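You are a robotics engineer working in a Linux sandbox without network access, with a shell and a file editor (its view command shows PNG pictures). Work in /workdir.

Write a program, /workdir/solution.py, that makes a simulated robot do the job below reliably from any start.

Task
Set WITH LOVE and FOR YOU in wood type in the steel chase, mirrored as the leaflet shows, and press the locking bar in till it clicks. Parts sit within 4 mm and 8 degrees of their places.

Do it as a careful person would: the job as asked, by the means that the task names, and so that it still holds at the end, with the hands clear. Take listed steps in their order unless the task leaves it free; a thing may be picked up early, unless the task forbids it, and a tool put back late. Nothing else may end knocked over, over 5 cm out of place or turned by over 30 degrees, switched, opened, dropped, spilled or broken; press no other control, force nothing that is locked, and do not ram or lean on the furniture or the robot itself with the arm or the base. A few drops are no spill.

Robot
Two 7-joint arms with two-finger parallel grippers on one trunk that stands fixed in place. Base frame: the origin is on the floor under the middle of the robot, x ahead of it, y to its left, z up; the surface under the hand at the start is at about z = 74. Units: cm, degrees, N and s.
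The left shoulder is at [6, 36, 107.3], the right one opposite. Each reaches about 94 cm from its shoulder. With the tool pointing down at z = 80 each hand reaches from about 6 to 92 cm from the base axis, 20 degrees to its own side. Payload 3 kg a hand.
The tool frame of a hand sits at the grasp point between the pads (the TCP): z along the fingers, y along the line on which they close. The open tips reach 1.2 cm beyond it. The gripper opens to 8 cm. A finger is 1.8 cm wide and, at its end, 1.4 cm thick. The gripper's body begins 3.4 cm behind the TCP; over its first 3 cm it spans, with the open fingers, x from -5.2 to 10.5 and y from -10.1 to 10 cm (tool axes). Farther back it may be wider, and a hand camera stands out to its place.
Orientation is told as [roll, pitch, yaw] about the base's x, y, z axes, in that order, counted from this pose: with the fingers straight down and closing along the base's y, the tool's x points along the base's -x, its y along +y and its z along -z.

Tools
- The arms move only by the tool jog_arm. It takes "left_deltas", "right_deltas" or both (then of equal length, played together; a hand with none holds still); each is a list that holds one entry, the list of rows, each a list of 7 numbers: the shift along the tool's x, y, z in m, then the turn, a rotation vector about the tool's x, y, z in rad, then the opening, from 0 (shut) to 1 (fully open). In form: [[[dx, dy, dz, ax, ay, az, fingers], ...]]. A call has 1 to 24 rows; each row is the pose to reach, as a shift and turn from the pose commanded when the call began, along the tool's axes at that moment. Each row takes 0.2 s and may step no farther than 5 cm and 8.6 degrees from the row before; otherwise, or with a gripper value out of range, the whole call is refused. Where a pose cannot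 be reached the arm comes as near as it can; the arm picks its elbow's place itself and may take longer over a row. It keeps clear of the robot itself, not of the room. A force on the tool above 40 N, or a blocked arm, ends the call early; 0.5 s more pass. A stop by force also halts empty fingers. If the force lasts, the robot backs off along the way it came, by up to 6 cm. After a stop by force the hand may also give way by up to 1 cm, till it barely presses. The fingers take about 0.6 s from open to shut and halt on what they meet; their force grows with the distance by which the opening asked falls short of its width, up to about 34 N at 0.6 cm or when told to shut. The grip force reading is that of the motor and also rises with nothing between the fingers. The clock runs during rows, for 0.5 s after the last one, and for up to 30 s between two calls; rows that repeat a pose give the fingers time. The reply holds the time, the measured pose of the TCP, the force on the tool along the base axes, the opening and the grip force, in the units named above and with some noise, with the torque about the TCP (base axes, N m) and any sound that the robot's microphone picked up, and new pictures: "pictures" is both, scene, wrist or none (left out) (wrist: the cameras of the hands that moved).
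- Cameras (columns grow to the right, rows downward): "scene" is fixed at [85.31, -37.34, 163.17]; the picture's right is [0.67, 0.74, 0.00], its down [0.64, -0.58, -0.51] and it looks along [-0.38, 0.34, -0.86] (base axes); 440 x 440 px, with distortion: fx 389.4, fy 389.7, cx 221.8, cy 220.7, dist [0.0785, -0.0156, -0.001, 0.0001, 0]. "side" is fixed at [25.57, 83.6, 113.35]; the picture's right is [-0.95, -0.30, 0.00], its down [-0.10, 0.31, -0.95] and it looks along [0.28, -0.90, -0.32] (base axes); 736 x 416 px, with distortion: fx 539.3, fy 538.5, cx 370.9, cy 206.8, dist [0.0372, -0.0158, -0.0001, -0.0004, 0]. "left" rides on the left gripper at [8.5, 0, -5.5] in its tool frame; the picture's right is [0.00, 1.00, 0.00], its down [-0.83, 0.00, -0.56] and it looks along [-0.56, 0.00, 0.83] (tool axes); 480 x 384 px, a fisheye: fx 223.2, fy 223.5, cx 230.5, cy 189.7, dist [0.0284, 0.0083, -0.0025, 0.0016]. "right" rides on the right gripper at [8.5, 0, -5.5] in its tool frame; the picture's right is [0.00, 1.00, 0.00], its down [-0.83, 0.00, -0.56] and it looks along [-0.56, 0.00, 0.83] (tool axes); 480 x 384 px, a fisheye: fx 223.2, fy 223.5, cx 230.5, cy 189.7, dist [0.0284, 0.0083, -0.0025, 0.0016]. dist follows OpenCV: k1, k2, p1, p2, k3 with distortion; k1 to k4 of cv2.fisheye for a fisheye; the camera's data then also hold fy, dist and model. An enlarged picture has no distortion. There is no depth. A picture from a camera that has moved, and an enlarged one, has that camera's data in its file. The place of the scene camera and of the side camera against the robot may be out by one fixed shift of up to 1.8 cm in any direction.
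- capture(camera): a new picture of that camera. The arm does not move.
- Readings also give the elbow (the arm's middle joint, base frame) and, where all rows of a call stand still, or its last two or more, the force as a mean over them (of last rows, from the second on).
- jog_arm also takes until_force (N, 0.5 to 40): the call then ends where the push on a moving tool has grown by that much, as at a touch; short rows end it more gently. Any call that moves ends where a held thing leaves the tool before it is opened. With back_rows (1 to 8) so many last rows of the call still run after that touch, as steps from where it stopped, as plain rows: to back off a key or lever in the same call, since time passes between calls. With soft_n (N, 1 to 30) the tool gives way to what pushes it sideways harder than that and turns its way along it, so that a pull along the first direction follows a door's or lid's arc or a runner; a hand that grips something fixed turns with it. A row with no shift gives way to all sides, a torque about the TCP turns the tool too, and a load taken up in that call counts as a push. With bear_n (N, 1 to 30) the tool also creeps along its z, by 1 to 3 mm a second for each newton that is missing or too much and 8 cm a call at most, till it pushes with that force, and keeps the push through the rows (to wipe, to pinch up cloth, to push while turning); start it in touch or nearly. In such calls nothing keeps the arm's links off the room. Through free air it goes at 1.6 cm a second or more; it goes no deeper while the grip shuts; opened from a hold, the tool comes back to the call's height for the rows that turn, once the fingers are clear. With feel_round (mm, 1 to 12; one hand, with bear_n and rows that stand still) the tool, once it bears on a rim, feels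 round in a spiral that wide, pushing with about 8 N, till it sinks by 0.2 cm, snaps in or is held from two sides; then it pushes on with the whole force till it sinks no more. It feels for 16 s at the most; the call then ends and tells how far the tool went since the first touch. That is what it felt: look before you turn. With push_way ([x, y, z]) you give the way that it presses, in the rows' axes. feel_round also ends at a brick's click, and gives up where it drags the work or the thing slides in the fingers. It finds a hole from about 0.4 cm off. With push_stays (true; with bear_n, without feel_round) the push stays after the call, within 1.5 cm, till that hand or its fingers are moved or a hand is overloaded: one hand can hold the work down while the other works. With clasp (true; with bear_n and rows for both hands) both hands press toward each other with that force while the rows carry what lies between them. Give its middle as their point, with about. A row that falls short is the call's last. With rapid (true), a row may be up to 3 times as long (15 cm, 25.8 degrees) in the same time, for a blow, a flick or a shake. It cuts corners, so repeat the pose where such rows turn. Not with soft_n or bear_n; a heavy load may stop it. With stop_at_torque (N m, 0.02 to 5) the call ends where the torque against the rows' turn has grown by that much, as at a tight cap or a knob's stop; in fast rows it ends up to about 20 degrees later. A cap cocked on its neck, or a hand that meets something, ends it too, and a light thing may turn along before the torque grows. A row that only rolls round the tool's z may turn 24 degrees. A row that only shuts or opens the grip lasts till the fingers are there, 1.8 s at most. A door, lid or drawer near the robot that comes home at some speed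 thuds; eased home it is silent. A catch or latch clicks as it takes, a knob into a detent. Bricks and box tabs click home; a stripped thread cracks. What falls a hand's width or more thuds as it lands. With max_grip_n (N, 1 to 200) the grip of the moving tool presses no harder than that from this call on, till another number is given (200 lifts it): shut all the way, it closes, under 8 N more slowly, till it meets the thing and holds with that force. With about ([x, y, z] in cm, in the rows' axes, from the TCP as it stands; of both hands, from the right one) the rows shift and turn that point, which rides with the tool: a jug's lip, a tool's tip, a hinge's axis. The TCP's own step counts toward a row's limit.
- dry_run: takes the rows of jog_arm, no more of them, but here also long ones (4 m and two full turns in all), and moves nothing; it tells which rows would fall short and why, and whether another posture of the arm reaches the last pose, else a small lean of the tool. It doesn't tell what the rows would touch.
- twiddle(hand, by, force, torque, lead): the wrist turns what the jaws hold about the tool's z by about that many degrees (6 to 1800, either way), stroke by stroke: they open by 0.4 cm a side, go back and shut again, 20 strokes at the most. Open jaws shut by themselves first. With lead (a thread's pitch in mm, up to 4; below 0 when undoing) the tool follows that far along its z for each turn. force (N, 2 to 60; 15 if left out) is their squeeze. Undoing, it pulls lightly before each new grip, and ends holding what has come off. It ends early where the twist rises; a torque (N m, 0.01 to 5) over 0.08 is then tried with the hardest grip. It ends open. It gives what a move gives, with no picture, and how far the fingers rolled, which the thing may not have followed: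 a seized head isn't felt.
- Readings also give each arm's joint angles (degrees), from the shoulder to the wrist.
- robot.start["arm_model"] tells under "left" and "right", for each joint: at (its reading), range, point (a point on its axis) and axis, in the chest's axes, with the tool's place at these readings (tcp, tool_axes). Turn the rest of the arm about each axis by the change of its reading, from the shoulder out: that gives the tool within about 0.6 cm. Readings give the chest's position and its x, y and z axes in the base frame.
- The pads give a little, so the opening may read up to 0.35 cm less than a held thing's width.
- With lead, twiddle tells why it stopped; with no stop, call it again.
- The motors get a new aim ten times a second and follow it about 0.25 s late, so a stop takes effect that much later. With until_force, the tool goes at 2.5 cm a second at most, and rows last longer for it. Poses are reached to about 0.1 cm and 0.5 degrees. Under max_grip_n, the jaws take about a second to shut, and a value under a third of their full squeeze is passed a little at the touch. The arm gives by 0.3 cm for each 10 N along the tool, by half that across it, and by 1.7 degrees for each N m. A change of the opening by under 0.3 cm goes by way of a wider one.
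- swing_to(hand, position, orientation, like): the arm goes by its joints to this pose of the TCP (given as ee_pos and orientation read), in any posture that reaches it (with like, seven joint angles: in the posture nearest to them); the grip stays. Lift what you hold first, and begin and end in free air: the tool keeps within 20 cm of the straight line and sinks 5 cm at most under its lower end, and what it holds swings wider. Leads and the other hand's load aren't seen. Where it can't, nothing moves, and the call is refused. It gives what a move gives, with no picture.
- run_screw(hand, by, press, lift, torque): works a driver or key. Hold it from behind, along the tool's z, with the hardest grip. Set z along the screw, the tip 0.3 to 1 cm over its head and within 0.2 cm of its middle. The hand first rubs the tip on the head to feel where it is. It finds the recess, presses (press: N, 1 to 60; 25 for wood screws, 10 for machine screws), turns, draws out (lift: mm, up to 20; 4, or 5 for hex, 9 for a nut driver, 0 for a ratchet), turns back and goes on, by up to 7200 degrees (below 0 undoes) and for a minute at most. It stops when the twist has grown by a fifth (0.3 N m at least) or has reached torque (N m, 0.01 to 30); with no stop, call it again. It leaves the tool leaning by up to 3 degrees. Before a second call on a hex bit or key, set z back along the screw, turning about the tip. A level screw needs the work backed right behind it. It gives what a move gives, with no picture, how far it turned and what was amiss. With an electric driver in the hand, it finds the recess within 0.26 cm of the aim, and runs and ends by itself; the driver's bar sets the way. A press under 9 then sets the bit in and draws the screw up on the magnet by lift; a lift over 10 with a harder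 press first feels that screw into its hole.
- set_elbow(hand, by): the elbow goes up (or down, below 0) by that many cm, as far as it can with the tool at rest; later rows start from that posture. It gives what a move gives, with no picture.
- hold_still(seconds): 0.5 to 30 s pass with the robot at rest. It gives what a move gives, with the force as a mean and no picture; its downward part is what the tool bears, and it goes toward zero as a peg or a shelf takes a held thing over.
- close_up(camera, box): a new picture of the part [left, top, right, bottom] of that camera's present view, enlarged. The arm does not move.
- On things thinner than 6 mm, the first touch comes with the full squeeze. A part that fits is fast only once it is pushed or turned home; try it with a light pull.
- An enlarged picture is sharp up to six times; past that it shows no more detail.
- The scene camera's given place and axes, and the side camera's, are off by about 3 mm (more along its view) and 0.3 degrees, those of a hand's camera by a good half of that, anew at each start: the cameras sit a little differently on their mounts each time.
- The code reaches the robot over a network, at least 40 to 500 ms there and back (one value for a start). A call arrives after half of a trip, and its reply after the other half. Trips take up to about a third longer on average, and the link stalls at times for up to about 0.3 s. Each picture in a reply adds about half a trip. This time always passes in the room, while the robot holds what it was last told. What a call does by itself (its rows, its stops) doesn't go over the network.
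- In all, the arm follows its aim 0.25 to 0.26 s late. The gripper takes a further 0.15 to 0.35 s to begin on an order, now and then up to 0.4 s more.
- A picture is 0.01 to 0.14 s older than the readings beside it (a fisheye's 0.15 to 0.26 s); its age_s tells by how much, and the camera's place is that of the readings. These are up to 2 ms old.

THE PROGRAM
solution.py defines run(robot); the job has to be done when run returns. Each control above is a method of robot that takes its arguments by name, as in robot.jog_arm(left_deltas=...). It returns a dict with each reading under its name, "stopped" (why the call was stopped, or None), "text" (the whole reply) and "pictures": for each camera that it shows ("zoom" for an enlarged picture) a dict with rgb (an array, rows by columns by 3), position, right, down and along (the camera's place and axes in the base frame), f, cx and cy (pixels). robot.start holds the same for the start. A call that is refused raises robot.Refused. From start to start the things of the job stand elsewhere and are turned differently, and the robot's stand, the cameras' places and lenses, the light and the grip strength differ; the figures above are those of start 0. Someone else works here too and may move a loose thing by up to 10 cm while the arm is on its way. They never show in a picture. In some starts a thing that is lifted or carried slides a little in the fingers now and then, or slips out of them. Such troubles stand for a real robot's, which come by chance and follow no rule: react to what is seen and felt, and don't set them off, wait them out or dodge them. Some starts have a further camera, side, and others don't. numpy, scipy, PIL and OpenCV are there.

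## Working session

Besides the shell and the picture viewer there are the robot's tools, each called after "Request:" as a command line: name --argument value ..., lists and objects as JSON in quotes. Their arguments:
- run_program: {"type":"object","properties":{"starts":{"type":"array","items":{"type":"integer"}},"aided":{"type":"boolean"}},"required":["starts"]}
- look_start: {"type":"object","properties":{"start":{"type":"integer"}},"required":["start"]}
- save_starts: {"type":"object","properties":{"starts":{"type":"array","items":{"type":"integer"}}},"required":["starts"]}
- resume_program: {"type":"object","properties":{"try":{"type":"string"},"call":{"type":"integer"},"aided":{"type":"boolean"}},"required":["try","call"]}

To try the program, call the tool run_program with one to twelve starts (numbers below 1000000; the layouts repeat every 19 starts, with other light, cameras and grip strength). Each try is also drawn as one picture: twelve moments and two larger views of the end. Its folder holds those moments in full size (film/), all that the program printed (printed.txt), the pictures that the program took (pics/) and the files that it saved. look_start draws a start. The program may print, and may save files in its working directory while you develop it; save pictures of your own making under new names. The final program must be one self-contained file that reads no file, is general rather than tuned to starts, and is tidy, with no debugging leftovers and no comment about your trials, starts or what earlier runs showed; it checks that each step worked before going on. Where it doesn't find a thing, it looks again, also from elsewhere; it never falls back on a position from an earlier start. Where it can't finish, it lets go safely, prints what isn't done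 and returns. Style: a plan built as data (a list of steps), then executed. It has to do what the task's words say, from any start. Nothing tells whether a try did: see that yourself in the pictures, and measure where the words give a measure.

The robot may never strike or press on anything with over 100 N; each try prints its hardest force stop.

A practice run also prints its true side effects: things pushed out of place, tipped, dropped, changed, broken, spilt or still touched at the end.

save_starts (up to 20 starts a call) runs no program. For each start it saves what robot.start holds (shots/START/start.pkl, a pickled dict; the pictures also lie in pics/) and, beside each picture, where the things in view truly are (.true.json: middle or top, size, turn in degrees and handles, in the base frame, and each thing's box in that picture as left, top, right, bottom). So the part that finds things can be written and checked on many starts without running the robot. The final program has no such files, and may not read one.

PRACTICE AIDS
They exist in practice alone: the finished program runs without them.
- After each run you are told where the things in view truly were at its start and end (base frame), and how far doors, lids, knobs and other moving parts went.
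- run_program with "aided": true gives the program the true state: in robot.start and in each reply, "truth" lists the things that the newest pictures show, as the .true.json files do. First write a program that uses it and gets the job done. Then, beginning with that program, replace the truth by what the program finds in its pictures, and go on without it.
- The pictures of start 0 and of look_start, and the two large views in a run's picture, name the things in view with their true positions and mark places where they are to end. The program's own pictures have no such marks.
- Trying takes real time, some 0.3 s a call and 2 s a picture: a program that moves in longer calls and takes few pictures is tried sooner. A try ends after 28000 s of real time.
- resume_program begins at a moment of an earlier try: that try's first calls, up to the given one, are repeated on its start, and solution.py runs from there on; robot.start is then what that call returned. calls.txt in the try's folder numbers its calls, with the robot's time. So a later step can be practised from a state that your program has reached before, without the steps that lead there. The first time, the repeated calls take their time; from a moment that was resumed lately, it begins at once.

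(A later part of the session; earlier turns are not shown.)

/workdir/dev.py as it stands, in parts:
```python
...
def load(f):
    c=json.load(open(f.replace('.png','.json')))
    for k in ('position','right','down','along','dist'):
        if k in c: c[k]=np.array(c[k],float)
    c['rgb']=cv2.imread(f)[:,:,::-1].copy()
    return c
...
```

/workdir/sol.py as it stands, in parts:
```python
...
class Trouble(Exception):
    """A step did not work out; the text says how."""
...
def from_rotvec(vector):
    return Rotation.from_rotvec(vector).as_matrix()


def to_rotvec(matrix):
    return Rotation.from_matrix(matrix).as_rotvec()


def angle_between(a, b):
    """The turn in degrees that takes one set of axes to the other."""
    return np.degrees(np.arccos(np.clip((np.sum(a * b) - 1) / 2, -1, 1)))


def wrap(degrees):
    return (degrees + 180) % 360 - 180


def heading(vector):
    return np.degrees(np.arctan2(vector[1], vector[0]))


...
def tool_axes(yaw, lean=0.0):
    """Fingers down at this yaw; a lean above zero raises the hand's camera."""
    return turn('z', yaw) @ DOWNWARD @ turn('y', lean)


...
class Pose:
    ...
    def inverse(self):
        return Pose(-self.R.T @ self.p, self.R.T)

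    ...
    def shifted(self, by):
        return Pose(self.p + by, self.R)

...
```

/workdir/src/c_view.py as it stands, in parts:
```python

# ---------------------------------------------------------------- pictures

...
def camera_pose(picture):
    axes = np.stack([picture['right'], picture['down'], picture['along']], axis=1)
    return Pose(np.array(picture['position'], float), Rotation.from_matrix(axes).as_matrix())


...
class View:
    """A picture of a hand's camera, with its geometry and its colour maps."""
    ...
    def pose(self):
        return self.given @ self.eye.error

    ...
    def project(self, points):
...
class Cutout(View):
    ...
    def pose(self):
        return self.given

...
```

```bash
cd /workdir; cat > src/h_hand.py <<'E'


# ---------------------------------------------------------------- a hand

class Dropped(Trouble):
    """What a hand carried has left its fingers."""


@functools.cache
def hand_points(opening):
    """Points on the outside of the fingers and, with some margin, of the rest of the hand."""
    points = []
    for side, up in itertools.product((1, -1), (0, 0.5, 1.0, 1.6, 2.4, 3.4, 4.6)):
        half, thickness = FINGER_WIDTH / 2 + 0.04 * up, FINGER_THICKNESS + 0.1 + 0.25 * up
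        points += [(half * a, side * (opening / 2 + thickness * b), TIP - up)
                   for a, b in itertools.product(np.linspace(-1, 1, 5), np.linspace(0, 1, 4))
                   if up == 0 or abs(a) == 1 or b in (0, 1)]
    for z, half in ((-3.1, 2.5), (-4.3, 3.2), (-5.5, 3.6), (-7.5, 3.6), (-9.5, 3.6)):
        points += [(half * a, y, z) for a in ((-1, -0.3, 0.3, 1) if z > -4 else (-1, 1))
                   for y in np.linspace(-10.6, 10.6, 15)]
    points += itertools.product((5.5, 7.2, 8.9, 10.3), (-2.6, -0.9, 0.9, 2.6), (-4.4, -7.5))
    points += [(6 * np.cos(a), 6 * np.sin(a), z) for z in (-11.5, -13.5, -16, -20, -25, -30)
               for a in np.linspace(0, 2 * np.pi, 20, endpoint=False)]
    return np.array(points, float)


class Hand:
    def __init__(self, robot, name):
        self.robot, self.name = robot, name
        self.side = 1 if name == 'left' else -1
        self.shoulder = np.array(robot.start['arm_model'][name]['joints'][0]['point'])
        self.read(robot.start)
        self.aim = self.pose                           # the pose last commanded
        self.opening = min(self.width, FULL_OPENING)   # the opening last commanded
        self.load = None                               # what it holds, posed in the tool's frame
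        self.heard = ''
        self.lens = robot.start['pictures'][name]
        self.eye = Eye(self.pose.inverse() @ camera_pose(self.lens))

    def read(self, reply):
        axes = Rotation.from_euler('xyz', reply[f'{self.name}_orientation'], degrees=True)
        self.pose = Pose(np.array(reply[f'{self.name}_ee_pos'], float), axes.as_matrix() @ DOWNWARD)
        self.width = reply[f'{self.name}_gripper_width']
        self.force = np.array(reply[f'{self.name}_wrist_force'])

    def held(self):
        """The load, posed in the room."""
        return replace(self.load, pose=self.pose @ self.load.pose)

    def easy_yaw(self, point):
        """The yaw at which the wrist's last joint is in the middle of its range."""
        return heading(point - self.shoulder) - 45 * self.side

    def twist(self, pose):
        return wrap(heading(pose.R[:, 1]) - 90 - self.easy_yaw(pose.p))

    def can_turn_to(self, *poses):
        return all(abs(self.twist(pose)) < 155 for pose in poses)

    def path(self, start, goals, step=4.5, turn_step=8.2):
        """Poses from a start through goals, turning the way that the wrist's range allows."""
        poses = []
        for ends in itertools.pairwise([start, *goals]):
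            yaws = [self.easy_yaw(end.p) + self.twist(end) for end in ends]
            a, b = (np.r_[end.p, yaw, np.degrees(to_rotvec(tool_axes(yaw).T @ end.R))]
                    for end, yaw in zip(ends, yaws))
            count = max(np.linalg.norm((b - a)[:3]) / step, np.linalg.norm((b - a)[3:]) / turn_step)
            poses += [Pose(at[:3], tool_axes(at[3]) @ from_rotvec(np.radians(at[4:])))
                      for at in np.linspace(a, b, int(count) + 2)[1:]]
        return poses

    def deltas(self, poses):
        steps = (self.aim.inverse() @ pose for pose in poses)
        return {f'{self.name}_deltas': [[
            [*(step.p / 100).tolist(), *to_rotvec(step.R).tolist(), self.opening / FULL_OPENING]
            for step in steps]]}

    def reaches(self, goals):
        """Whether the arm can go from where it is through these poses."""
        poses = self.path(self.aim, goals, step=100, turn_step=60)
        return 'fall short' not in self.robot.dry_run(**self.deltas(poses[:24]))['text']

    def jog(self, poses, **options):
        """Runs rows through these poses. Tells whether they were stopped."""
        for first in range(0, len(poses), 20):
            reply = self.robot.jog_arm(**self.deltas(poses[first:first + 20]), **options)
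            self.read(reply)
            self.heard += reply['text']
            self.aim = poses[first:first + 20][-1]
            if reply['stopped'] or 'bear_n' in options:
                self.aim = self.pose.shifted(-self.pose.R @ (GIVE * (self.force @ self.pose.R)))
            if reply['stopped']:
                self.check_load()
                return True
        return False

    def check_load(self):
        if self.load:
            self.jog_still(2)
            if self.width < 0.6:
                raise Dropped(f'the {self.load.sort} slipped out of the fingers')

    def jog_still(self, rows):
        self.read(self.robot.jog_arm(**self.deltas([self.aim] * rows)))

    def move(self, *goals, step=4.5):
        """Goes through free air, with a short halt at each goal."""
        poses = []
        for start, goal in itertools.pairwise([self.aim, *goals]):
            poses += self.path(start, [goal], step) + [goal]
        if self.jog(poses):
            raise Trouble(f'the {self.name} hand was stopped on its way')
        off = np.linalg.norm(self.pose.p - self.aim.p)
        if np.linalg.norm(self.force) < 3:  # the readings tell where the commands really point
            error, share = self.aim.inverse() @ self.pose, 0.4 if off < 0.2 else 0.9
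            self.aim = self.aim @ Pose(error.p * share, from_rotvec(to_rotvec(error.R) * share))
        return off

    def settle(self, goal, tolerance=0.07):
        for _ in range(3):
            if self.move(goal, step=2.0) < tolerance and angle_between(self.pose.R, goal.R) < 0.3:
                break

    def feel(self, *goals, force=3.0, step=0.25):
        """Goes slowly and stops at a touch. Tells whether it touched."""
        return self.jog(self.path(self.aim, goals, step, 2.0), until_force=force)

    def set_opening(self, opening):
        self.opening = float(np.clip(opening, 0, FULL_OPENING))
        self.jog_still(1)

    def expected_view(self, pose):
        """The geometry of the picture that the camera would take with the tool at a pose."""
        return View(self.lens, self.eye, self.width, pose @ self.eye.mount)

    def capture(self):
        return View(self.robot.capture(camera=self.name)['pictures'][self.name], self.eye, self.width)

    def zoom_box(self, points):
        """The square of the picture that holds these points, as far as it shows them."""
        view = self.expected_view(self.pose)
        pixels = view.project(points).clip(0, view.size)
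        side = np.clip(np.ptp(pixels, axis=0).max(), 80, view.size)
        low = np.clip((pixels.min(0) + pixels.max(0) - side) / 2, 0, view.size - side)
        return np.r_[low, low + side].astype(int)

    def zoom(self, points):
        reply = self.robot.close_up(camera=self.name, box=self.zoom_box(points).tolist())
        return View(reply['pictures']['zoom'], self.eye, self.width)
E
python3 - <<'E'
import pickle
d=pickle.load(open('/workdir/shots/0/start.pkl','rb'))
print(d.keys()); m=d['arm_model']; print(type(m),m.keys()); print(str(m['left'])[:700]); print({k:(v if k!='rgb' else v.shape) for k,v in d['pictures']['left'].items()})
for s in range(19):
    d=pickle.load(open(f'/workdir/shots/{s}/start.pkl','rb')); print(s,d['left_ee_pos'],d['right_ee_pos'],d['chest position'],d['arm_model']['left'].get('joints',[{}])[0].get('point') if isinstance(d['arm_model']['left'],dict) else '')
E
```

```text
dict_keys(['stopped', 'text', 't', 'left_ee_pos', 'left_orientation', 'left_wrist_force', 'left_torque', 'left_gripper_width', 'left_gripper_force', 'left_joint angles', 'left_elbow', 'right_ee_pos', 'right_orientation', 'right_wrist_force', 'right_torque', 'right_gripper_width', 'right_gripper_force', 'right_joint angles', 'right_elbow', 'chest position', 'chest axes', 'pictures', 'arm_model'])
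<class 'dict'> dict_keys(['left', 'right'])
{'at': [5.27, 1.74, 1.45, 125.16, -0.06, 53.11, 6.74], 'range': [[-164.0, 164.0], [-99.0, 99.0], [-164.0, 164.0], [6.0, 174.0], [-164.0, 164.0], [-33.0, 179.0], [-209.0, 119.0]], 'point': [[6.0, 36.0, 0.0], [6.0, 36.0, 0.0], [6.95, 35.91, 31.59], [15.14, 34.95, 31.34], [50.56, 30.77, 14.88], [50.56, 30.77, 14.88], [59.3, 29.73, 4.18]], 'axis': [[0.0, 0.0, -1.0], [0.0918, 0.9958, 0.0], [-0.0302, 0.0028, -0.9995], [0.1169, 0.9931, -0.0008], [-0.7942, 0.094, 0.6004], [0.1175, 0.9931, 0.0], [0.0001, 0.0, 1.0]], 'slides': [False, False, False, False, False, False, False], 'tcp': [59.3, 29.73, -5.82], 'tool_axes': [[-1.0, 0.0001, 0.0001], [0.0001, 1.0, 0.0], [-0.0001, 0.0, -1.0]]}
{'position': array([ 50.78,  29.73, 106.99]), 'right': array([1.1e-03, 1.0e+00, 9.0e-04]), 'down': array([ 0.8267, -0.0014,  0.5626]), 'along': array([ 5.626e-01,  2.000e-04, -8.267e-01]), 'f': 223.2, 'cx': 230.5, 'cy': 189.7, 'fy': 223.5, 'dist': array([ 0.0284,  0.0083, -0.0025,  0.0016]), 'model': 'fisheye', 'age_s': 0.237, 'rgb': (384, 480, 3)}
0 [59.31, 29.72, 101.47] [51.75, -14.46, 109.41] [0.01, -0.0, 107.29] None
1 [52.83, 22.32, 100.64] [52.21, -18.56, 104.19] [0.01, 0.0, 107.3] None
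2 [54.55, 28.05, 108.37] [57.98, -19.78, 107.28] [-0.01, -0.02, 107.28] None
3 [57.68, 35.71, 107.85] [52.94, -10.77, 103.76] [-0.03, -0.01, 107.31] None
4 [61.23, 30.08, 99.86] [50.98, -15.3, 106.86] [-0.01, 0.02, 107.28] None
5 [49.57, 25.76, 98.73] [62.77, -20.44, 105.17] [-0.01, 0.0, 107.3] None
6 [46.17, 32.05, 100.11] [64.53, -17.69, 104.68] [-0.0, 0.02, 107.3] None
7 [44.57, 25.47, 105.1] [48.85, -19.79, 105.75] [-0.0, -0.0, 107.29] None
8 [56.04, 30.64, 98.92] [49.45, -19.38, 107.22] [0.0, -0.0, 107.29] None
9 [61.93, 27.84, 106.45] [66.2, -15.57, 108.12] [0.0, 0.02, 107.29] None
10 [47.06, 28.49, 102.54] [50.19, -13.02, 107.39] [0.02, 0.0, 107.29] None
11 [52.58, 25.63, 102.95] [65.74, -22.34, 104.56] [-0.0, 0.01, 107.31] None
12 [47.13, 30.34, 107.94] [64.6, -18.1, 108.87] [0.01, -0.01, 107.29] None
13 [50.75, 26.4, 104.09] [67.25, -18.26, 106.51] [0.01, 0.0, 107.31] None
14 [55.1, 30.65, 103.81] [54.22, -15.55, 109.39] [-0.0, -0.01, 107.3] None
15 [51.42, 28.44, 101.5] [50.13, -13.33, 100.56] [0.0, 0.01, 107.29] None
16 [53.43, 33.77, 108.38] [55.5, -13.02, 101.61] [-0.0, -0.01, 107.29] None
17 [51.39, 21.72, 99.85] [52.69, -18.65, 108.61] [-0.01, -0.0, 107.29] None
18 [47.82, 38.88, 103.36] [48.24, -5.25, 104.26] [-0.01, -0.0, 107.31] None
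```

```bash
cd /workdir; ls; wc -l src/*.py
```

```text
build.py
dev.py
mont.py
pics
runs
shots
sol.py
solution.py
src
start0
survey.py
t1.py
t10.py
t11.py
t12.py
t13.py
t2.py
t2b.py
t3.py
t4.py
t5.py
t6.py
t7.py
t8.py
t9.py
w
   83 src/a_base.py
   20 src/b_const.py
  191 src/c_view.py
  117 src/cc_fit.py
   71 src/d_chase.py
   27 src/e1.py
   17 src/e2.py
   26 src/e3.py
   16 src/e4.py
   47 src/e5.py
   55 src/explib.py
  132 src/f_bench.py
  225 src/g_type.py
  149 src/h_hand.py
 1176 total
```

```bash
cd /workdir; cat src/a_base.py src/b_const.py src/c_view.py
```

```text
import functools
import itertools
from dataclasses import dataclass, field, replace

import cv2
import numpy as np
from scipy.optimize import minimize
from scipy.spatial.transform import Rotation

UP = np.array([0.0, 0.0, 1.0])
DOWNWARD = np.diag([-1.0, 1.0, -1.0])  # the tool's axes at orientation [0, 0, 0]


class Trouble(Exception):
    """A step did not work out; the text says how."""


def turn(axis, degrees):
    return Rotation.from_euler(axis, degrees, degrees=True).as_matrix()


def from_rotvec(vector):
    return Rotation.from_rotvec(vector).as_matrix()


def to_rotvec(matrix):
    return Rotation.from_matrix(matrix).as_rotvec()


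def angle_between(a, b):
    """The turn in degrees that takes one set of axes to the other."""
    return np.degrees(np.arccos(np.clip((np.sum(a * b) - 1) / 2, -1, 1)))


def wrap(degrees):
    return (degrees + 180) % 360 - 180


def heading(vector):
    return np.degrees(np.arctan2(vector[1], vector[0]))


def unit(vector):
    return vector / np.linalg.norm(vector, axis=-1, keepdims=True)


def tool_axes(yaw, lean=0.0):
    """Fingers down at this yaw; a lean above zero raises the hand's camera."""
    return turn('z', yaw) @ DOWNWARD @ turn('y', lean)


@dataclass
class Pose:
    p: np.ndarray
    R: np.ndarray = field(default_factory=lambda: np.eye(3))

    def __matmul__(self, other):
        return Pose(self.p + self.R @ other.p, self.R @ other.R)

    def inverse(self):
        return Pose(-self.R.T @ self.p, self.R.T)

    def out(self, points):
        """Points of this frame, told in the outer frame."""
        return np.asarray(points, float) @ self.R.T + self.p

    def into(self, points):
        """Points of the outer frame, told in this frame."""
        return (np.asarray(points, float) - self.p) @ self.R

    def shifted(self, by):
        return Pose(self.p + by, self.R)

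    def raised(self, by):
        return self.shifted(UP * by)

    def backed(self, by):
        """A tool pose drawn back along its fingers."""
        return self.shifted(-self.R[:, 2] * by)


def box_corners(half):
    return np.array(list(itertools.product((-1, 1), repeat=3))) * half


# ---------------------------------------------------------------- the hand and the parts, in cm

TIP = 1.2            # the fingertips reach this far beyond the TCP
FINGER_WIDTH = 1.8
FINGER_THICKNESS = 1.4
FULL_OPENING = 8.0

# The chase's frame: origin in the middle, level with the top of its walls; x across the lines.
CHASE_INSIDE = np.array([4.42, 9.29])  # half sides
CHASE_WALL = 1.23
CHASE_DEPTH = 0.9
NOTCH_X, NOTCH_HALF, NOTCH_DEPTH = -0.94, 0.84, 0.72
MAT_BELOW, TABLE_BELOW = 1.2, 2.1      # under the top of the chase's walls
LEAFLET_HEIGHT = 45.0

SPACING_BAR, LOCKING_BAR = 'spacing bar', 'locking bar'
BARS = {SPACING_BAR: ('brown', (19.9, 1.6, 1.2)), LOCKING_BAR: ('green', (18.4, 1.8, 1.2))}
KNOB_WIDTH, KNOB_HEIGHT = 1.6, 2.0


# ---------------------------------------------------------------- pictures

CUT_SCALE = 30  # pixels to the cm in a cutout

# Each material as margins that are all above zero where a pixel has its colour. red and yellow
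# are log(R/G) and log(G/B), dark is minus the log brightness, all counted from the mat's colour.
MATERIALS = {
    'wood': lambda red, yellow, dark: (8 * (red + yellow - 0.2 - 0.2 * np.clip(dark, -0.45, 0)),
                                       10 * (yellow - 1.15 * red + 0.03), 15 * (red + 0.01),
                                       3 * (1.7 - dark)),
    'brown': lambda red, yellow, dark: (10 * (red - 0.14), 10 * (1.15 * red - 0.03 - yellow),
                                        15 * yellow, 5 * (0.55 - red)),
    'green': lambda red, yellow, dark: (10 * (yellow - red - 0.13), 10 * (-red - 0.11)),
    'red': lambda red, yellow, dark: (3 * (red - 0.55), 3 * (red - 2.5 * yellow - 0.3)),
    'ink': lambda red, yellow, dark: (3 * (dark - 0.55), 4 * (0.25 - red - yellow)),
}
# The two colour channels whose difference steps up at the border of a material.
CHANNELS = {'wood': (1, 2), 'brown': (0, 1), 'green': (1, 0)}


@dataclass
class Eye:
    """What has been learnt about a hand's camera."""
    mount: Pose                      # as given, in the tool's frame
    error: Pose = field(default_factory=lambda: Pose(np.zeros(3)))
    tint: np.ndarray = field(default_factory=lambda: np.zeros(3))  # log colour of the mat


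def camera_pose(picture):
    axes = np.stack([picture['right'], picture['down'], picture['along']], axis=1)
    return Pose(np.array(picture['position'], float), Rotation.from_matrix(axes).as_matrix())


def behind_hand(lens, points, opening):
    """Whether the fingers or the palm hide points from the lens, all in the tool's frame."""
    ray, hidden = points - lens, False
    for x in (1.1, -1.1):
        share = (lens[0] - x) / np.maximum(-ray[..., 0], 1e-6)
        out = np.abs(lens[1] + ray[..., 1] * share) - opening / 2
        up = TIP - (lens[2] + ray[..., 2] * share)
        finger = (up > -0.3) & (out > -0.15) & (out < FINGER_THICKNESS + 0.4 + 0.4 * up)
        hidden = hidden | (share < 1) & (finger | (up > 3.9) & (x > 0))
    return hidden


class View:
    """A picture of a hand's camera, with its geometry and its colour maps."""

    def __init__(self, picture, eye, opening, given=None):
        self.rgb = np.asarray(picture['rgb'])
        self.eye, self.opening = eye, opening
        self.given = given or camera_pose(picture)
        self.tool = self.given @ eye.mount.inverse()
        self.focal = np.array([picture['f'], picture.get('fy', picture['f'])])
        self.centre = np.array([picture['cx'], picture['cy']])
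        self.fisheye = picture['dist'] if picture.get('model') == 'fisheye' else None
        self.size = np.array(self.rgb.shape[1::-1])
        self.maps = {}

    @property
    def pose(self):
        return self.given @ self.eye.error

    def sharpness(self, point):
        """Pixels to the cm at a point."""
        return self.focal[0] / np.linalg.norm(point - self.pose.p, axis=-1)

    def project(self, points):
        local = self.pose.into(points)
        across, depth = local[..., :2], local[..., 2:]
        if self.fisheye is None:
            return self.centre + self.focal * across / np.maximum(depth, 1e-3)
        radius = np.linalg.norm(across, axis=-1, keepdims=True) + 1e-9
        angle = np.arctan2(radius, depth)
        bent = angle * np.polyval([*self.fisheye[::-1], 1], angle ** 2)
        return self.centre + self.focal * across * bent / radius

    def shows(self, points):
        """Whether points lie in the picture, clear of the hand."""
        pixels = self.project(points)
        inside = np.all((pixels > 1) & (pixels < self.size - 2), axis=-1)
        if self.fisheye is not None:
            inside &= np.linalg.norm(pixels - self.centre, axis=-1) < 1.1 * self.focal[0]
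        return inside & ~behind_hand(self.eye.mount.p, self.tool.into(points), self.opening)

    def paint(self, image, outlines, value):
        loops = [np.round(self.project(loop).clip(-2000, 2000) * 16).astype(np.int32)
                 for loop in outlines]
        cv2.fillPoly(image, loops, value, shift=4)

    def paint_solid(self, image, corners, value):
        pixels = np.round(self.project(corners).clip(-2000, 2000) * 16).astype(np.int32)
        cv2.fillConvexPoly(image, cv2.convexHull(pixels), value, shift=4)

    def cover(self, things, rim=1):
        """A mask of the pixels that these things take, with a rim of so many pixels."""
        image = np.zeros(self.size[::-1], np.uint8)
        for thing in things:
            for pose, half in thing.boxes():
                corners = pose.out(box_corners(half))
                if self.pose.into(corners)[:, 2].min() > 0:
                    self.paint_solid(image, corners, 1)
        return cv2.dilate(image, np.ones((2 * rim + 1, 2 * rim + 1)))

    def sample(self, image, points):
        """Values of an image of this view at a two-dimensional array of points."""
        pixels = self.project(points).astype(np.float32)
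        return cv2.remap(image, pixels, None, cv2.INTER_LINEAR, borderMode=cv2.BORDER_REPLICATE)

    def map(self, name):
        """How much each pixel looks like this material, from 0 to 1."""
        if name not in self.maps:
            self.maps[name] = self.judge(name)
        return self.maps[name]

    def judge(self, name):
        if name == 'face':
            return np.maximum(self.map('ink'), self.map('red'))
        smooth = cv2.GaussianBlur(self.rgb.astype(np.float32), (0, 0), 0.7)
        logs = np.log(smooth + 6) - self.eye.tint.astype(np.float32)
        dark = -logs.mean(axis=2)
        if name == 'dark':  # not bounded: minus the brightness, that of the mat being 1
            return -np.exp(-dark)
        margins = MATERIALS[name](logs[..., 0] - logs[..., 1], logs[..., 1] - logs[..., 2], dark)
        rough = np.clip(0.5 + np.min(margins, axis=0), 0, 1)
        if self.fisheye is not None or name not in CHANNELS:
            return rough
        # Blur leaves a border half way up the step in colour.
        square, mask = np.ones((5, 5)), (rough > 0.5).astype(np.uint8)
        step = np.subtract(*(np.exp(logs[..., k]) for k in CHANNELS[name]))
        low, high = cv2.erode(step, square), cv2.dilate(step, square)
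        border = (step - low) / np.maximum(high - low, 0.04)
        return np.where(cv2.erode(mask, square), 1, border * cv2.dilate(mask, np.ones((3, 3))))


class Cutout(View):
    """The part of a view round a point, as a camera aimed there would show it."""

    def __init__(self, view, point, radius):
        camera, side = view.pose, int(2 * radius * CUT_SCALE)
        distance = np.linalg.norm(point - camera.p)
        along = (point - camera.p) / distance
        right = unit(np.cross(camera.R[:, 1], along))
        self.given = Pose(camera.p, np.stack([right, np.cross(along, right), along], axis=1))
        self.eye, self.fisheye, self.maps = Eye(None, tint=view.eye.tint), None, {}
        self.focal = np.full(2, CUT_SCALE * distance)
        self.centre, self.size = np.full(2, (side - 1) / 2), np.full(2, side)
        cells = side // 2
        half = (side / 2) * (1 - 1 / cells) / CUT_SCALE
        sheet = level_grid((0, 0), (half, half), distance, 2 * half / (cells - 1))
        sheet = self.given.out(sheet.swapaxes(0, 1))
        pixels = cv2.resize(view.project(sheet).astype(np.float32), (2 * side, 2 * side))
        self.rgb = cv2.resize(cv2.remap(view.rgb, pixels, None, cv2.INTER_LINEAR), (side, side),
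                              interpolation=cv2.INTER_AREA)
        self.usable = cv2.resize(view.shows(sheet).astype(np.float32), (side, side)) > 0.99

    @property
    def pose(self):
        return self.given

    def shows(self, points):
        pixels = np.round(self.project(points)).astype(int)
        inside = np.all((pixels > 1) & (pixels < self.size - 2), axis=-1)
        pixels = pixels.clip(0, self.size - 1)
        return inside & self.usable[pixels[..., 1], pixels[..., 0]]


def level_grid(centre, half, z, step):
    """Points of a level plane; x runs along the first index and y along the second."""
    xs, ys = (c + np.arange(-h, h + step / 2, step) for c, h in zip(centre, half))
    return np.stack([*np.meshgrid(xs, ys, indexing='ij'), np.full((len(xs), len(ys)), z)], -1)


def patches(mask, grid):
    """The points of a grid, grouped by the connected parts of a mask."""
    count, labels = cv2.connectedComponents(mask.astype(np.uint8))
    return [grid[labels == k] for k in range(1, count)]


def morph(mask, operation, width):
    disc = cv2.getStructuringElement(cv2.MORPH_ELLIPSE, (width, width))
    return cv2.morphologyEx(mask.astype(np.uint8), operation, disc) > 0


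def seen_share(views, grid, test):
    """For each point, the share of the views showing it in which it passes a test."""
    shown = np.array([view.shows(grid) for view in views])
    passed = np.array([test(view) for view in views])
    return (shown * passed).sum(0) / np.maximum(shown.sum(0), 1)
```

```bash
cd /workdir; cat src/cc_fit.py src/d_chase.py src/f_bench.py
```

```text
# ---------------------------------------------------------------- fitting models to edges

def edge(start, end, out, facing, spacing, trim=0.08):
    """Rows of point, tangent, the way out of the material, and two ways that face the viewer."""
    start, end = np.array(start, float), np.array(end, float)
    count = max(1, round(np.linalg.norm(end - start) / spacing))
    shares = trim + (1 - 2 * trim) * (np.arange(count) + 0.5) / count
    tangent = unit(end - start)
    return [[start + s * (end - start), tangent, out, *facing] for s in shares]


@functools.cache
def unit_box_edges(counts):
    rows, axes = [], np.eye(3)
    for a, b, c in itertools.permutations(range(3)):
        for seen, hidden in itertools.product((axes[a], -axes[a]), (axes[b], -axes[b])):
            rows += edge(seen + hidden - axes[c], seen + hidden + axes[c], hidden,
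                         (seen, -hidden), 2 / counts[c])
    return np.array(rows, float)


def box_edges(half):
    """Edges of a box; each counts where it is a part of the outline."""
    rows = unit_box_edges(tuple(np.round(6 * half ** 0.6).astype(int))).copy()
    rows[:, 0] *= half
    return rows


def outline_points(view, pose, edges):
    """The points of a model's edges that a view shows as borders, and the ways across them."""
    points = pose.out(edges[:, 0])
    tangent, out, first, second = (edges[:, k] @ pose.R.T for k in range(1, 5))
    sight = unit(view.pose.p - points)
    used = (np.sum(first * sight, 1) > 0.02) & (np.sum(second * sight, 1) > 0)
    used &= view.shows(points)
    across = unit(np.cross(tangent[used], sight[used]))
    return points[used], across * np.where(np.sum(across * out[used], 1) < 0, -1, 1)[:, None]


def probe(view, material, pose, edges, reach):
    """Looks across a model's edges for the material's border.

    Gives the edge points, the directions looked along and how far off the border was found."""
    points, across = outline_points(view, pose, edges)
    if not len(points):
        return points, across, np.zeros(0)
    step = max(0.6 / view.sharpness(pose.p), reach / 20)
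    offsets = step * np.arange(-int(reach / step) - 3, int(reach / step) + 4)
    values = view.sample(view.map(material), points[:, None] + offsets[:, None] * across[:, None])
    drop, offsets = values[:, :-4] - values[:, 4:], offsets[2:-2]
    best = np.argmax(drop / (1 + (offsets / reach) ** 2), axis=1)
    peak = drop[np.arange(len(best)), best]
    near = np.abs(np.arange(len(offsets)) - best[:, None]) <= 3
    weights = near * np.maximum(drop - 0.5 * peak[:, None], 0) + 1e-9
    found = peak > (0.1 if material == 'dark' else 0.25)
    return points[found], across[found], (weights @ offsets / weights.sum(1))[found]


def robust_solve(rows, gaps, prior_rows, prior_gaps, scale):
    """Least squares in which far-off edge points count little. Priors come ready weighted."""
    step = np.zeros(prior_rows.shape[1])
    for widen in (3, 1.5, 1):
        weights = 1 / (1 + ((gaps - rows @ step) / (scale * widen)) ** 2) / (3 * scale) ** 2
        step = np.linalg.solve(rows.T @ (rows * weights[:, None]) + prior_rows.T @ prior_rows,
                               rows.T @ (gaps * weights) + prior_rows.T @ prior_gaps)
    return step


def motion_rows(points, across, centre):
    return np.hstack([across, np.cross(points - centre, across)])


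def moved(pose, step):
    return Pose(pose.p + step[:3], from_rotvec(step[3:6]) @ pose.R)


def resting(floor, slack):
    """A prior that lays a box flat on a floor, to within slack."""
    def prior(pose, half):
        k = np.argmax(np.abs(pose.R[2]))
        tilt = np.cross(pose.R[:, k] * np.sign(pose.R[2, k]), UP)
        rows = np.zeros((3, 9))
        rows[0, 2], rows[0, 6 + k], rows[1, 3], rows[2, 4] = 1, -1, 1, 1
        return rows / slack, np.array([floor + half[k] - pose.p[2], tilt[0], tilt[1]]) / slack
    return prior


def near(anchor, shifts, turns, axes=np.eye(3)):
    """A prior that keeps a box by an anchor: within so many cm along and degrees about axes."""
    weights = np.kron(np.eye(2), axes.T) / np.r_[shifts, np.radians(turns)][:, None]

    def prior(pose, _):
        gaps = np.r_[anchor.p - pose.p, to_rotvec(anchor.R @ pose.R.T)]
        return np.hstack([weights, np.zeros((6, 3))]), weights @ gaps
    return prior


def fit_box(views, material, pose, half, reaches, prior=None, play=0.0, edges=None):
    """Fits a box to the borders of a material; its half sides may change by about play."""
    usual = half
    for reach in reaches:
        outline = box_edges(half) if edges is None else edges
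        points, across, gaps = map(np.concatenate, zip(
            *(probe(view, material, pose, outline, reach) for view in views)))
        local = pose.into(points)
        growth = np.sign(local) * (np.abs(local) > half - 1e-6) * (across @ pose.R)
        spread = np.r_[[0.6] * 3, [0.6 / half.max()] * 3, play + np.full(3, 1e-5)]
        priors, pulls = np.diag(1 / spread), np.r_[np.zeros(6), usual - half] / spread
        if prior:
            rows, wanted = prior(pose, half)
            priors, pulls = np.vstack([priors, rows]), np.r_[pulls, wanted]
        step = robust_solve(np.hstack([motion_rows(points, across, pose.p), growth]), gaps,
                            priors, pulls, reach / 5)
        pose, half = moved(pose, step), np.clip(half + step[6:], 0.55 * usual, 1.6 * usual)
    return pose, half


# ---------------------------------------------------------------- the chase

def chase_edges():
    (ix, iy), rows = CHASE_INSIDE, []
    ox, oy = CHASE_INSIDE + CHASE_WALL
    floor, x, y = -CHASE_DEPTH * UP, np.eye(3)[0], np.eye(3)[1]
    for s in (1, -1):
        rows += edge((s * ox, -oy, 0), (s * ox, oy, 0), s * x, (UP, -s * x), 0.6)
        rows += edge((-ox, s * oy, 0), (ox, s * oy, 0), s * y, (UP, -s * y), 0.3)
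        inner = [((s * ix, 1 - iy, 0), (s * ix, iy - 1, 0), -s * x, 0.6),
                 ((0.7 - ix, s * iy, 0), (NOTCH_X - NOTCH_HALF, s * iy, 0), -s * y, 0.3),
                 ((NOTCH_X + NOTCH_HALF, s * iy, 0), (ix - 0.7, s * iy, 0), -s * y, 0.3)]
        for start, end, out, spacing in inner:
            rows += edge(start, end, out, (UP, -out), spacing)
            rows += edge(start + floor, end + floor, out, (UP, out), spacing)
    return np.array(rows, float)


def spot_chase(view, z):
    """A rough pose of the chase, a dark frame of known size, or None."""
    step = 0.25
    grid = level_grid((55, 0), (34, 40), z - MAT_BELOW / 2, step)
    light = np.log(view.sample(view.rgb, grid).mean(axis=2, dtype=np.float32) + 10)
    window = level_grid((0, 0), (10, 13), 0, step)
    best, pose = 0.4, None
    for yaw in range(-30, 31, 3):
        local = np.abs(window @ turn('z', yaw))[..., :2]
        off_wall = np.max(local - CHASE_INSIDE - CHASE_WALL / 2, axis=-1)
        pattern = np.where(np.abs(off_wall) < CHASE_WALL / 2, -3.0, 1.0 * (np.abs(off_wall) < 2.4))
        scores = cv2.matchTemplate(light, pattern.astype(np.float32), cv2.TM_CCOEFF_NORMED)
        if scores.max() > best:
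            corner = np.array(np.unravel_index(scores.argmax(), scores.shape))
            middle = tuple(corner + np.array(window.shape[:2]) // 2)
            best, pose = scores.max(), Pose(grid[middle] + UP * MAT_BELOW / 2, turn('z', yaw))
    return pose


def fit_chase(views, chase, reaches, calibrate, height_play=1.0):
    """Fits the chase's pose, and if asked the errors of the cameras' mounts, to its edges.

    Gives the pose and the typical distance of the edges from where the model has them."""
    edges = chase_edges()
    eyes = list({id(view.eye): view.eye for view in views}.values()) if calibrate else []
    for reach in reaches:
        rows, gaps = [], []
        for view in views:
            points, across, found = probe(view, 'dark', chase, edges, reach)
            camera = view.pose
            own = -motion_rows(camera.into(points), across @ camera.R, 0)
            rows.append(np.hstack([motion_rows(points, across, chase.p)]
                                  + [own * (eye is view.eye) for eye in eyes]))
            gaps.append(found)
        rows, gaps = np.vstack(rows), np.concatenate(gaps)
        spread = [1, 1, height_play if calibrate else 0.001, 1e-5, 1e-5, 0.1]
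        spread += [0.2, 0.2, 0.3, 0.003, 0.003, 0.003] * len(eyes)
        errors = [np.r_[eye.error.p, to_rotvec(eye.error.R)] for eye in eyes]
        pull = -np.concatenate([np.zeros(6), *errors])
        step = robust_solve(rows, gaps, np.diag(1 / np.array(spread)), pull / spread, reach / 6)
        chase = moved(chase, step)
        for k, eye in enumerate(eyes, 1):
            eye.error = eye.error @ Pose(step[6 * k:6 * k + 3], from_rotvec(step[6 * k + 3:6 * k + 6]))
    return chase, np.median(np.abs(gaps)) if len(gaps) > 40 else np.inf


def mat_colour(view, chase):
    """The log colour of the mat round the chase."""
    grid = level_grid(chase.p[:2], CHASE_INSIDE + 5, chase.p[2] - MAT_BELOW, 0.5)
    clear = np.any(np.abs(chase.into(grid))[..., :2] > CHASE_INSIDE + 3, axis=-1) & view.shows(grid)
    return np.median(np.log(view.sample(view.rgb, grid)[clear] + 6.0), axis=0)


# ---------------------------------------------------------------- the mat, the leaflet, the bars

@dataclass(eq=False)
class Slab:
    """A box that stays where it is."""
    pose: Pose
    half: np.ndarray

    def boxes(self):
        return [(self.pose, self.half)]


def box_distance(points, pose, half):
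    """How far points are from a box; below zero inside it."""
    over = np.abs(pose.into(points)) - half
    return np.linalg.norm(np.maximum(over, 0), axis=-1) + np.minimum(over.max(axis=-1), 0)


def chase_walls(chase):
    slabs, (ix, iy) = [], CHASE_INSIDE
    for s in (1, -1):
        for middle, half in (((s * (ix + CHASE_WALL / 2), 0), (CHASE_WALL / 2, iy + CHASE_WALL)),
                             ((0, s * (iy + CHASE_WALL / 2)), (ix, CHASE_WALL / 2))):
            slabs.append(Slab(chase @ Pose(np.array([*middle, -1.0])), np.array([*half, 1.0])))
    return slabs + [Slab(chase @ Pose(-UP * (CHASE_DEPTH + 1)), np.array([ix, iy, 1.0]))]


def find_mat(views, chase):
    """The mat is the dark rectangle round the chase, on a light table."""
    local = level_grid((0, 0), (35, 50), -MAT_BELOW, 0.25)
    grid = chase.out(local)
    table = seen_share(views, grid, lambda view: view.sample(
        (view.map('dark') < -1.3) * (1 - view.map('wood')), grid))
    bounds = []
    for k in (0, 1):
        band = np.abs(local[..., 1 - k]) < CHASE_INSIDE[1 - k] + 5
        places = local[..., k].mean(1 - k)[(table * band).sum(1 - k) / band.sum(1 - k) > 0.3]
        bounds.append([places[places < -CHASE_INSIDE[k] - 2].max(initial=-50),
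                       places[places > CHASE_INSIDE[k] + 2].min(initial=50)])
    low, high = np.array([*bounds, [-TABLE_BELOW, -MAT_BELOW]]).T
    return Slab(*fit_box(views, 'dark', chase @ Pose((low + high) / 2), (high - low) / 2,
                         (1.0, 0.5), resting(chase.p[2] - TABLE_BELOW, 1e-3), np.array([1, 1, 0])))


def find_leaflet(views, chase):
    """The leaflet leans back behind the chase: the plane on which its pictures agree."""
    def plane(back, yaw, lean):
        return Pose(chase.p + (back, 0, -TABLE_BELOW), turn('z', yaw) @ turn('y', lean - 90))

    def details(pose, sheet, blur):
        points = pose.out(sheet)
        for view in views:
            shown = view.shows(points).astype(np.float32)
            shade = view.sample(view.map('dark'), points) * shown
            fine, coarse = (cv2.GaussianBlur(shade, (0, 0), size)
                            / (cv2.GaussianBlur(shown, (0, 0), size) + 1e-6) for size in (blur, 4))
            yield (fine - coarse) * shown

    def likeness(pose, sheet, blur):
        layers = list(details(pose, sheet, blur))
        return (sum(a * b for a, b in itertools.combinations(layers, 2)),
                sum(layer ** 2 for layer in layers) * (len(layers) - 1) / 2 + 1e-4)

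    def misfit(guess, blur):
        shared, whole = likeness(plane(*guess), middle_part, blur)
        return -shared.sum() / whole.sum()

    middle_part = level_grid((12, 0), (10, 18), 0, 0.6)
    guesses = itertools.product(np.arange(8, 30, 1.5), (-8, 0, 8), range(5, 60, 7))
    best = min((minimize(misfit, guess, args=(0.8,), method='Nelder-Mead', options={
        'initial_simplex': guess + np.vstack([np.zeros(3), np.diag([1, 3, 3])]), 'xatol': 0.05})
        for guess in sorted(guesses, key=lambda guess: misfit(guess, 1.5))[:3]),
        key=lambda result: result.fun)
    if best.fun > -0.5:
        return None
    pose, sheet = plane(*best.x), level_grid((15, 0), (9, 45), 0, 0.5)
    shared, whole = (part.mean(axis=0) for part in likeness(pose, sheet, 0.8))
    printed = (shared > 0.5 * whole) & (shared > 0.15 * np.percentile(shared, 80))
    runs = patches(morph(printed[None], cv2.MORPH_CLOSE, 9), sheet[:1])
    ys = max(runs, key=len)[:, 1]
    half = np.array([LEAFLET_HEIGHT / 2, np.ptp(ys) / 2 + 1.5, 0.6])
    return Slab(pose @ Pose(np.array([half[0], ys.mean(), 0.0])), half)


@dataclass(eq=False)
class Bar:
    """Its frame: origin in the middle of its body, x along it, z up."""
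    sort: str
    pose: Pose
    is_set: bool = False

    @property
    def material(self):
        return BARS[self.sort][0]

    @property
    def half(self):
        return np.array(BARS[self.sort][1]) / 2

    def boxes(self):
        knob = [(self.pose @ Pose(UP * (self.half[2] + KNOB_HEIGHT / 2)),
                 np.array([KNOB_WIDTH, KNOB_WIDTH, KNOB_HEIGHT]) / 2)]
        return [(self.pose, self.half)] + knob * (self.sort == LOCKING_BAR)

    def fitted(self, views, reaches, prior=None):
        pose, _ = fit_box(views, self.material, self.pose, self.half, reaches, prior)
        return replace(self, pose=pose)

    def misfit(self, views):
        """The share of its outline in these views that isn't where its colour ends."""
        edges, met, expected = box_edges(self.half), 0, 0
        for view in views:
            gaps = probe(view, self.material, self.pose, edges, 0.4)[2]
            met += np.sum(np.abs(gaps) < 0.08 + 0.7 / view.sharpness(self.pose.p))
            expected += len(outline_points(view, self.pose, edges)[0])
        return 1 - met / expected if expected > 15 else 1.0


def spot_bar(sort, views, grid):
    """The bar of this sort, roughly, if it lies among the points of a grid."""
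    material, (length, width, _) = BARS[sort]
    share = seen_share(views, grid, lambda view: view.sample(view.map(material), grid))
    step = grid[1, 0, 0] - grid[0, 0, 0]
    for part in sorted(patches(morph(share > 0.55, cv2.MORPH_CLOSE, int(3 / step)), grid),
                       key=len, reverse=True):
        middle, sides, angle = cv2.minAreaRect(part[:, :2].astype(np.float32))
        if 0.75 * length < max(sides) < 1.2 * length and min(sides) < 2.5 * width:
            yaw = angle if sides[0] > sides[1] else angle + 90
            return Bar(sort, Pose(np.array([*middle, np.median(part[:, 2])]), turn('z', yaw)))
    return None
```

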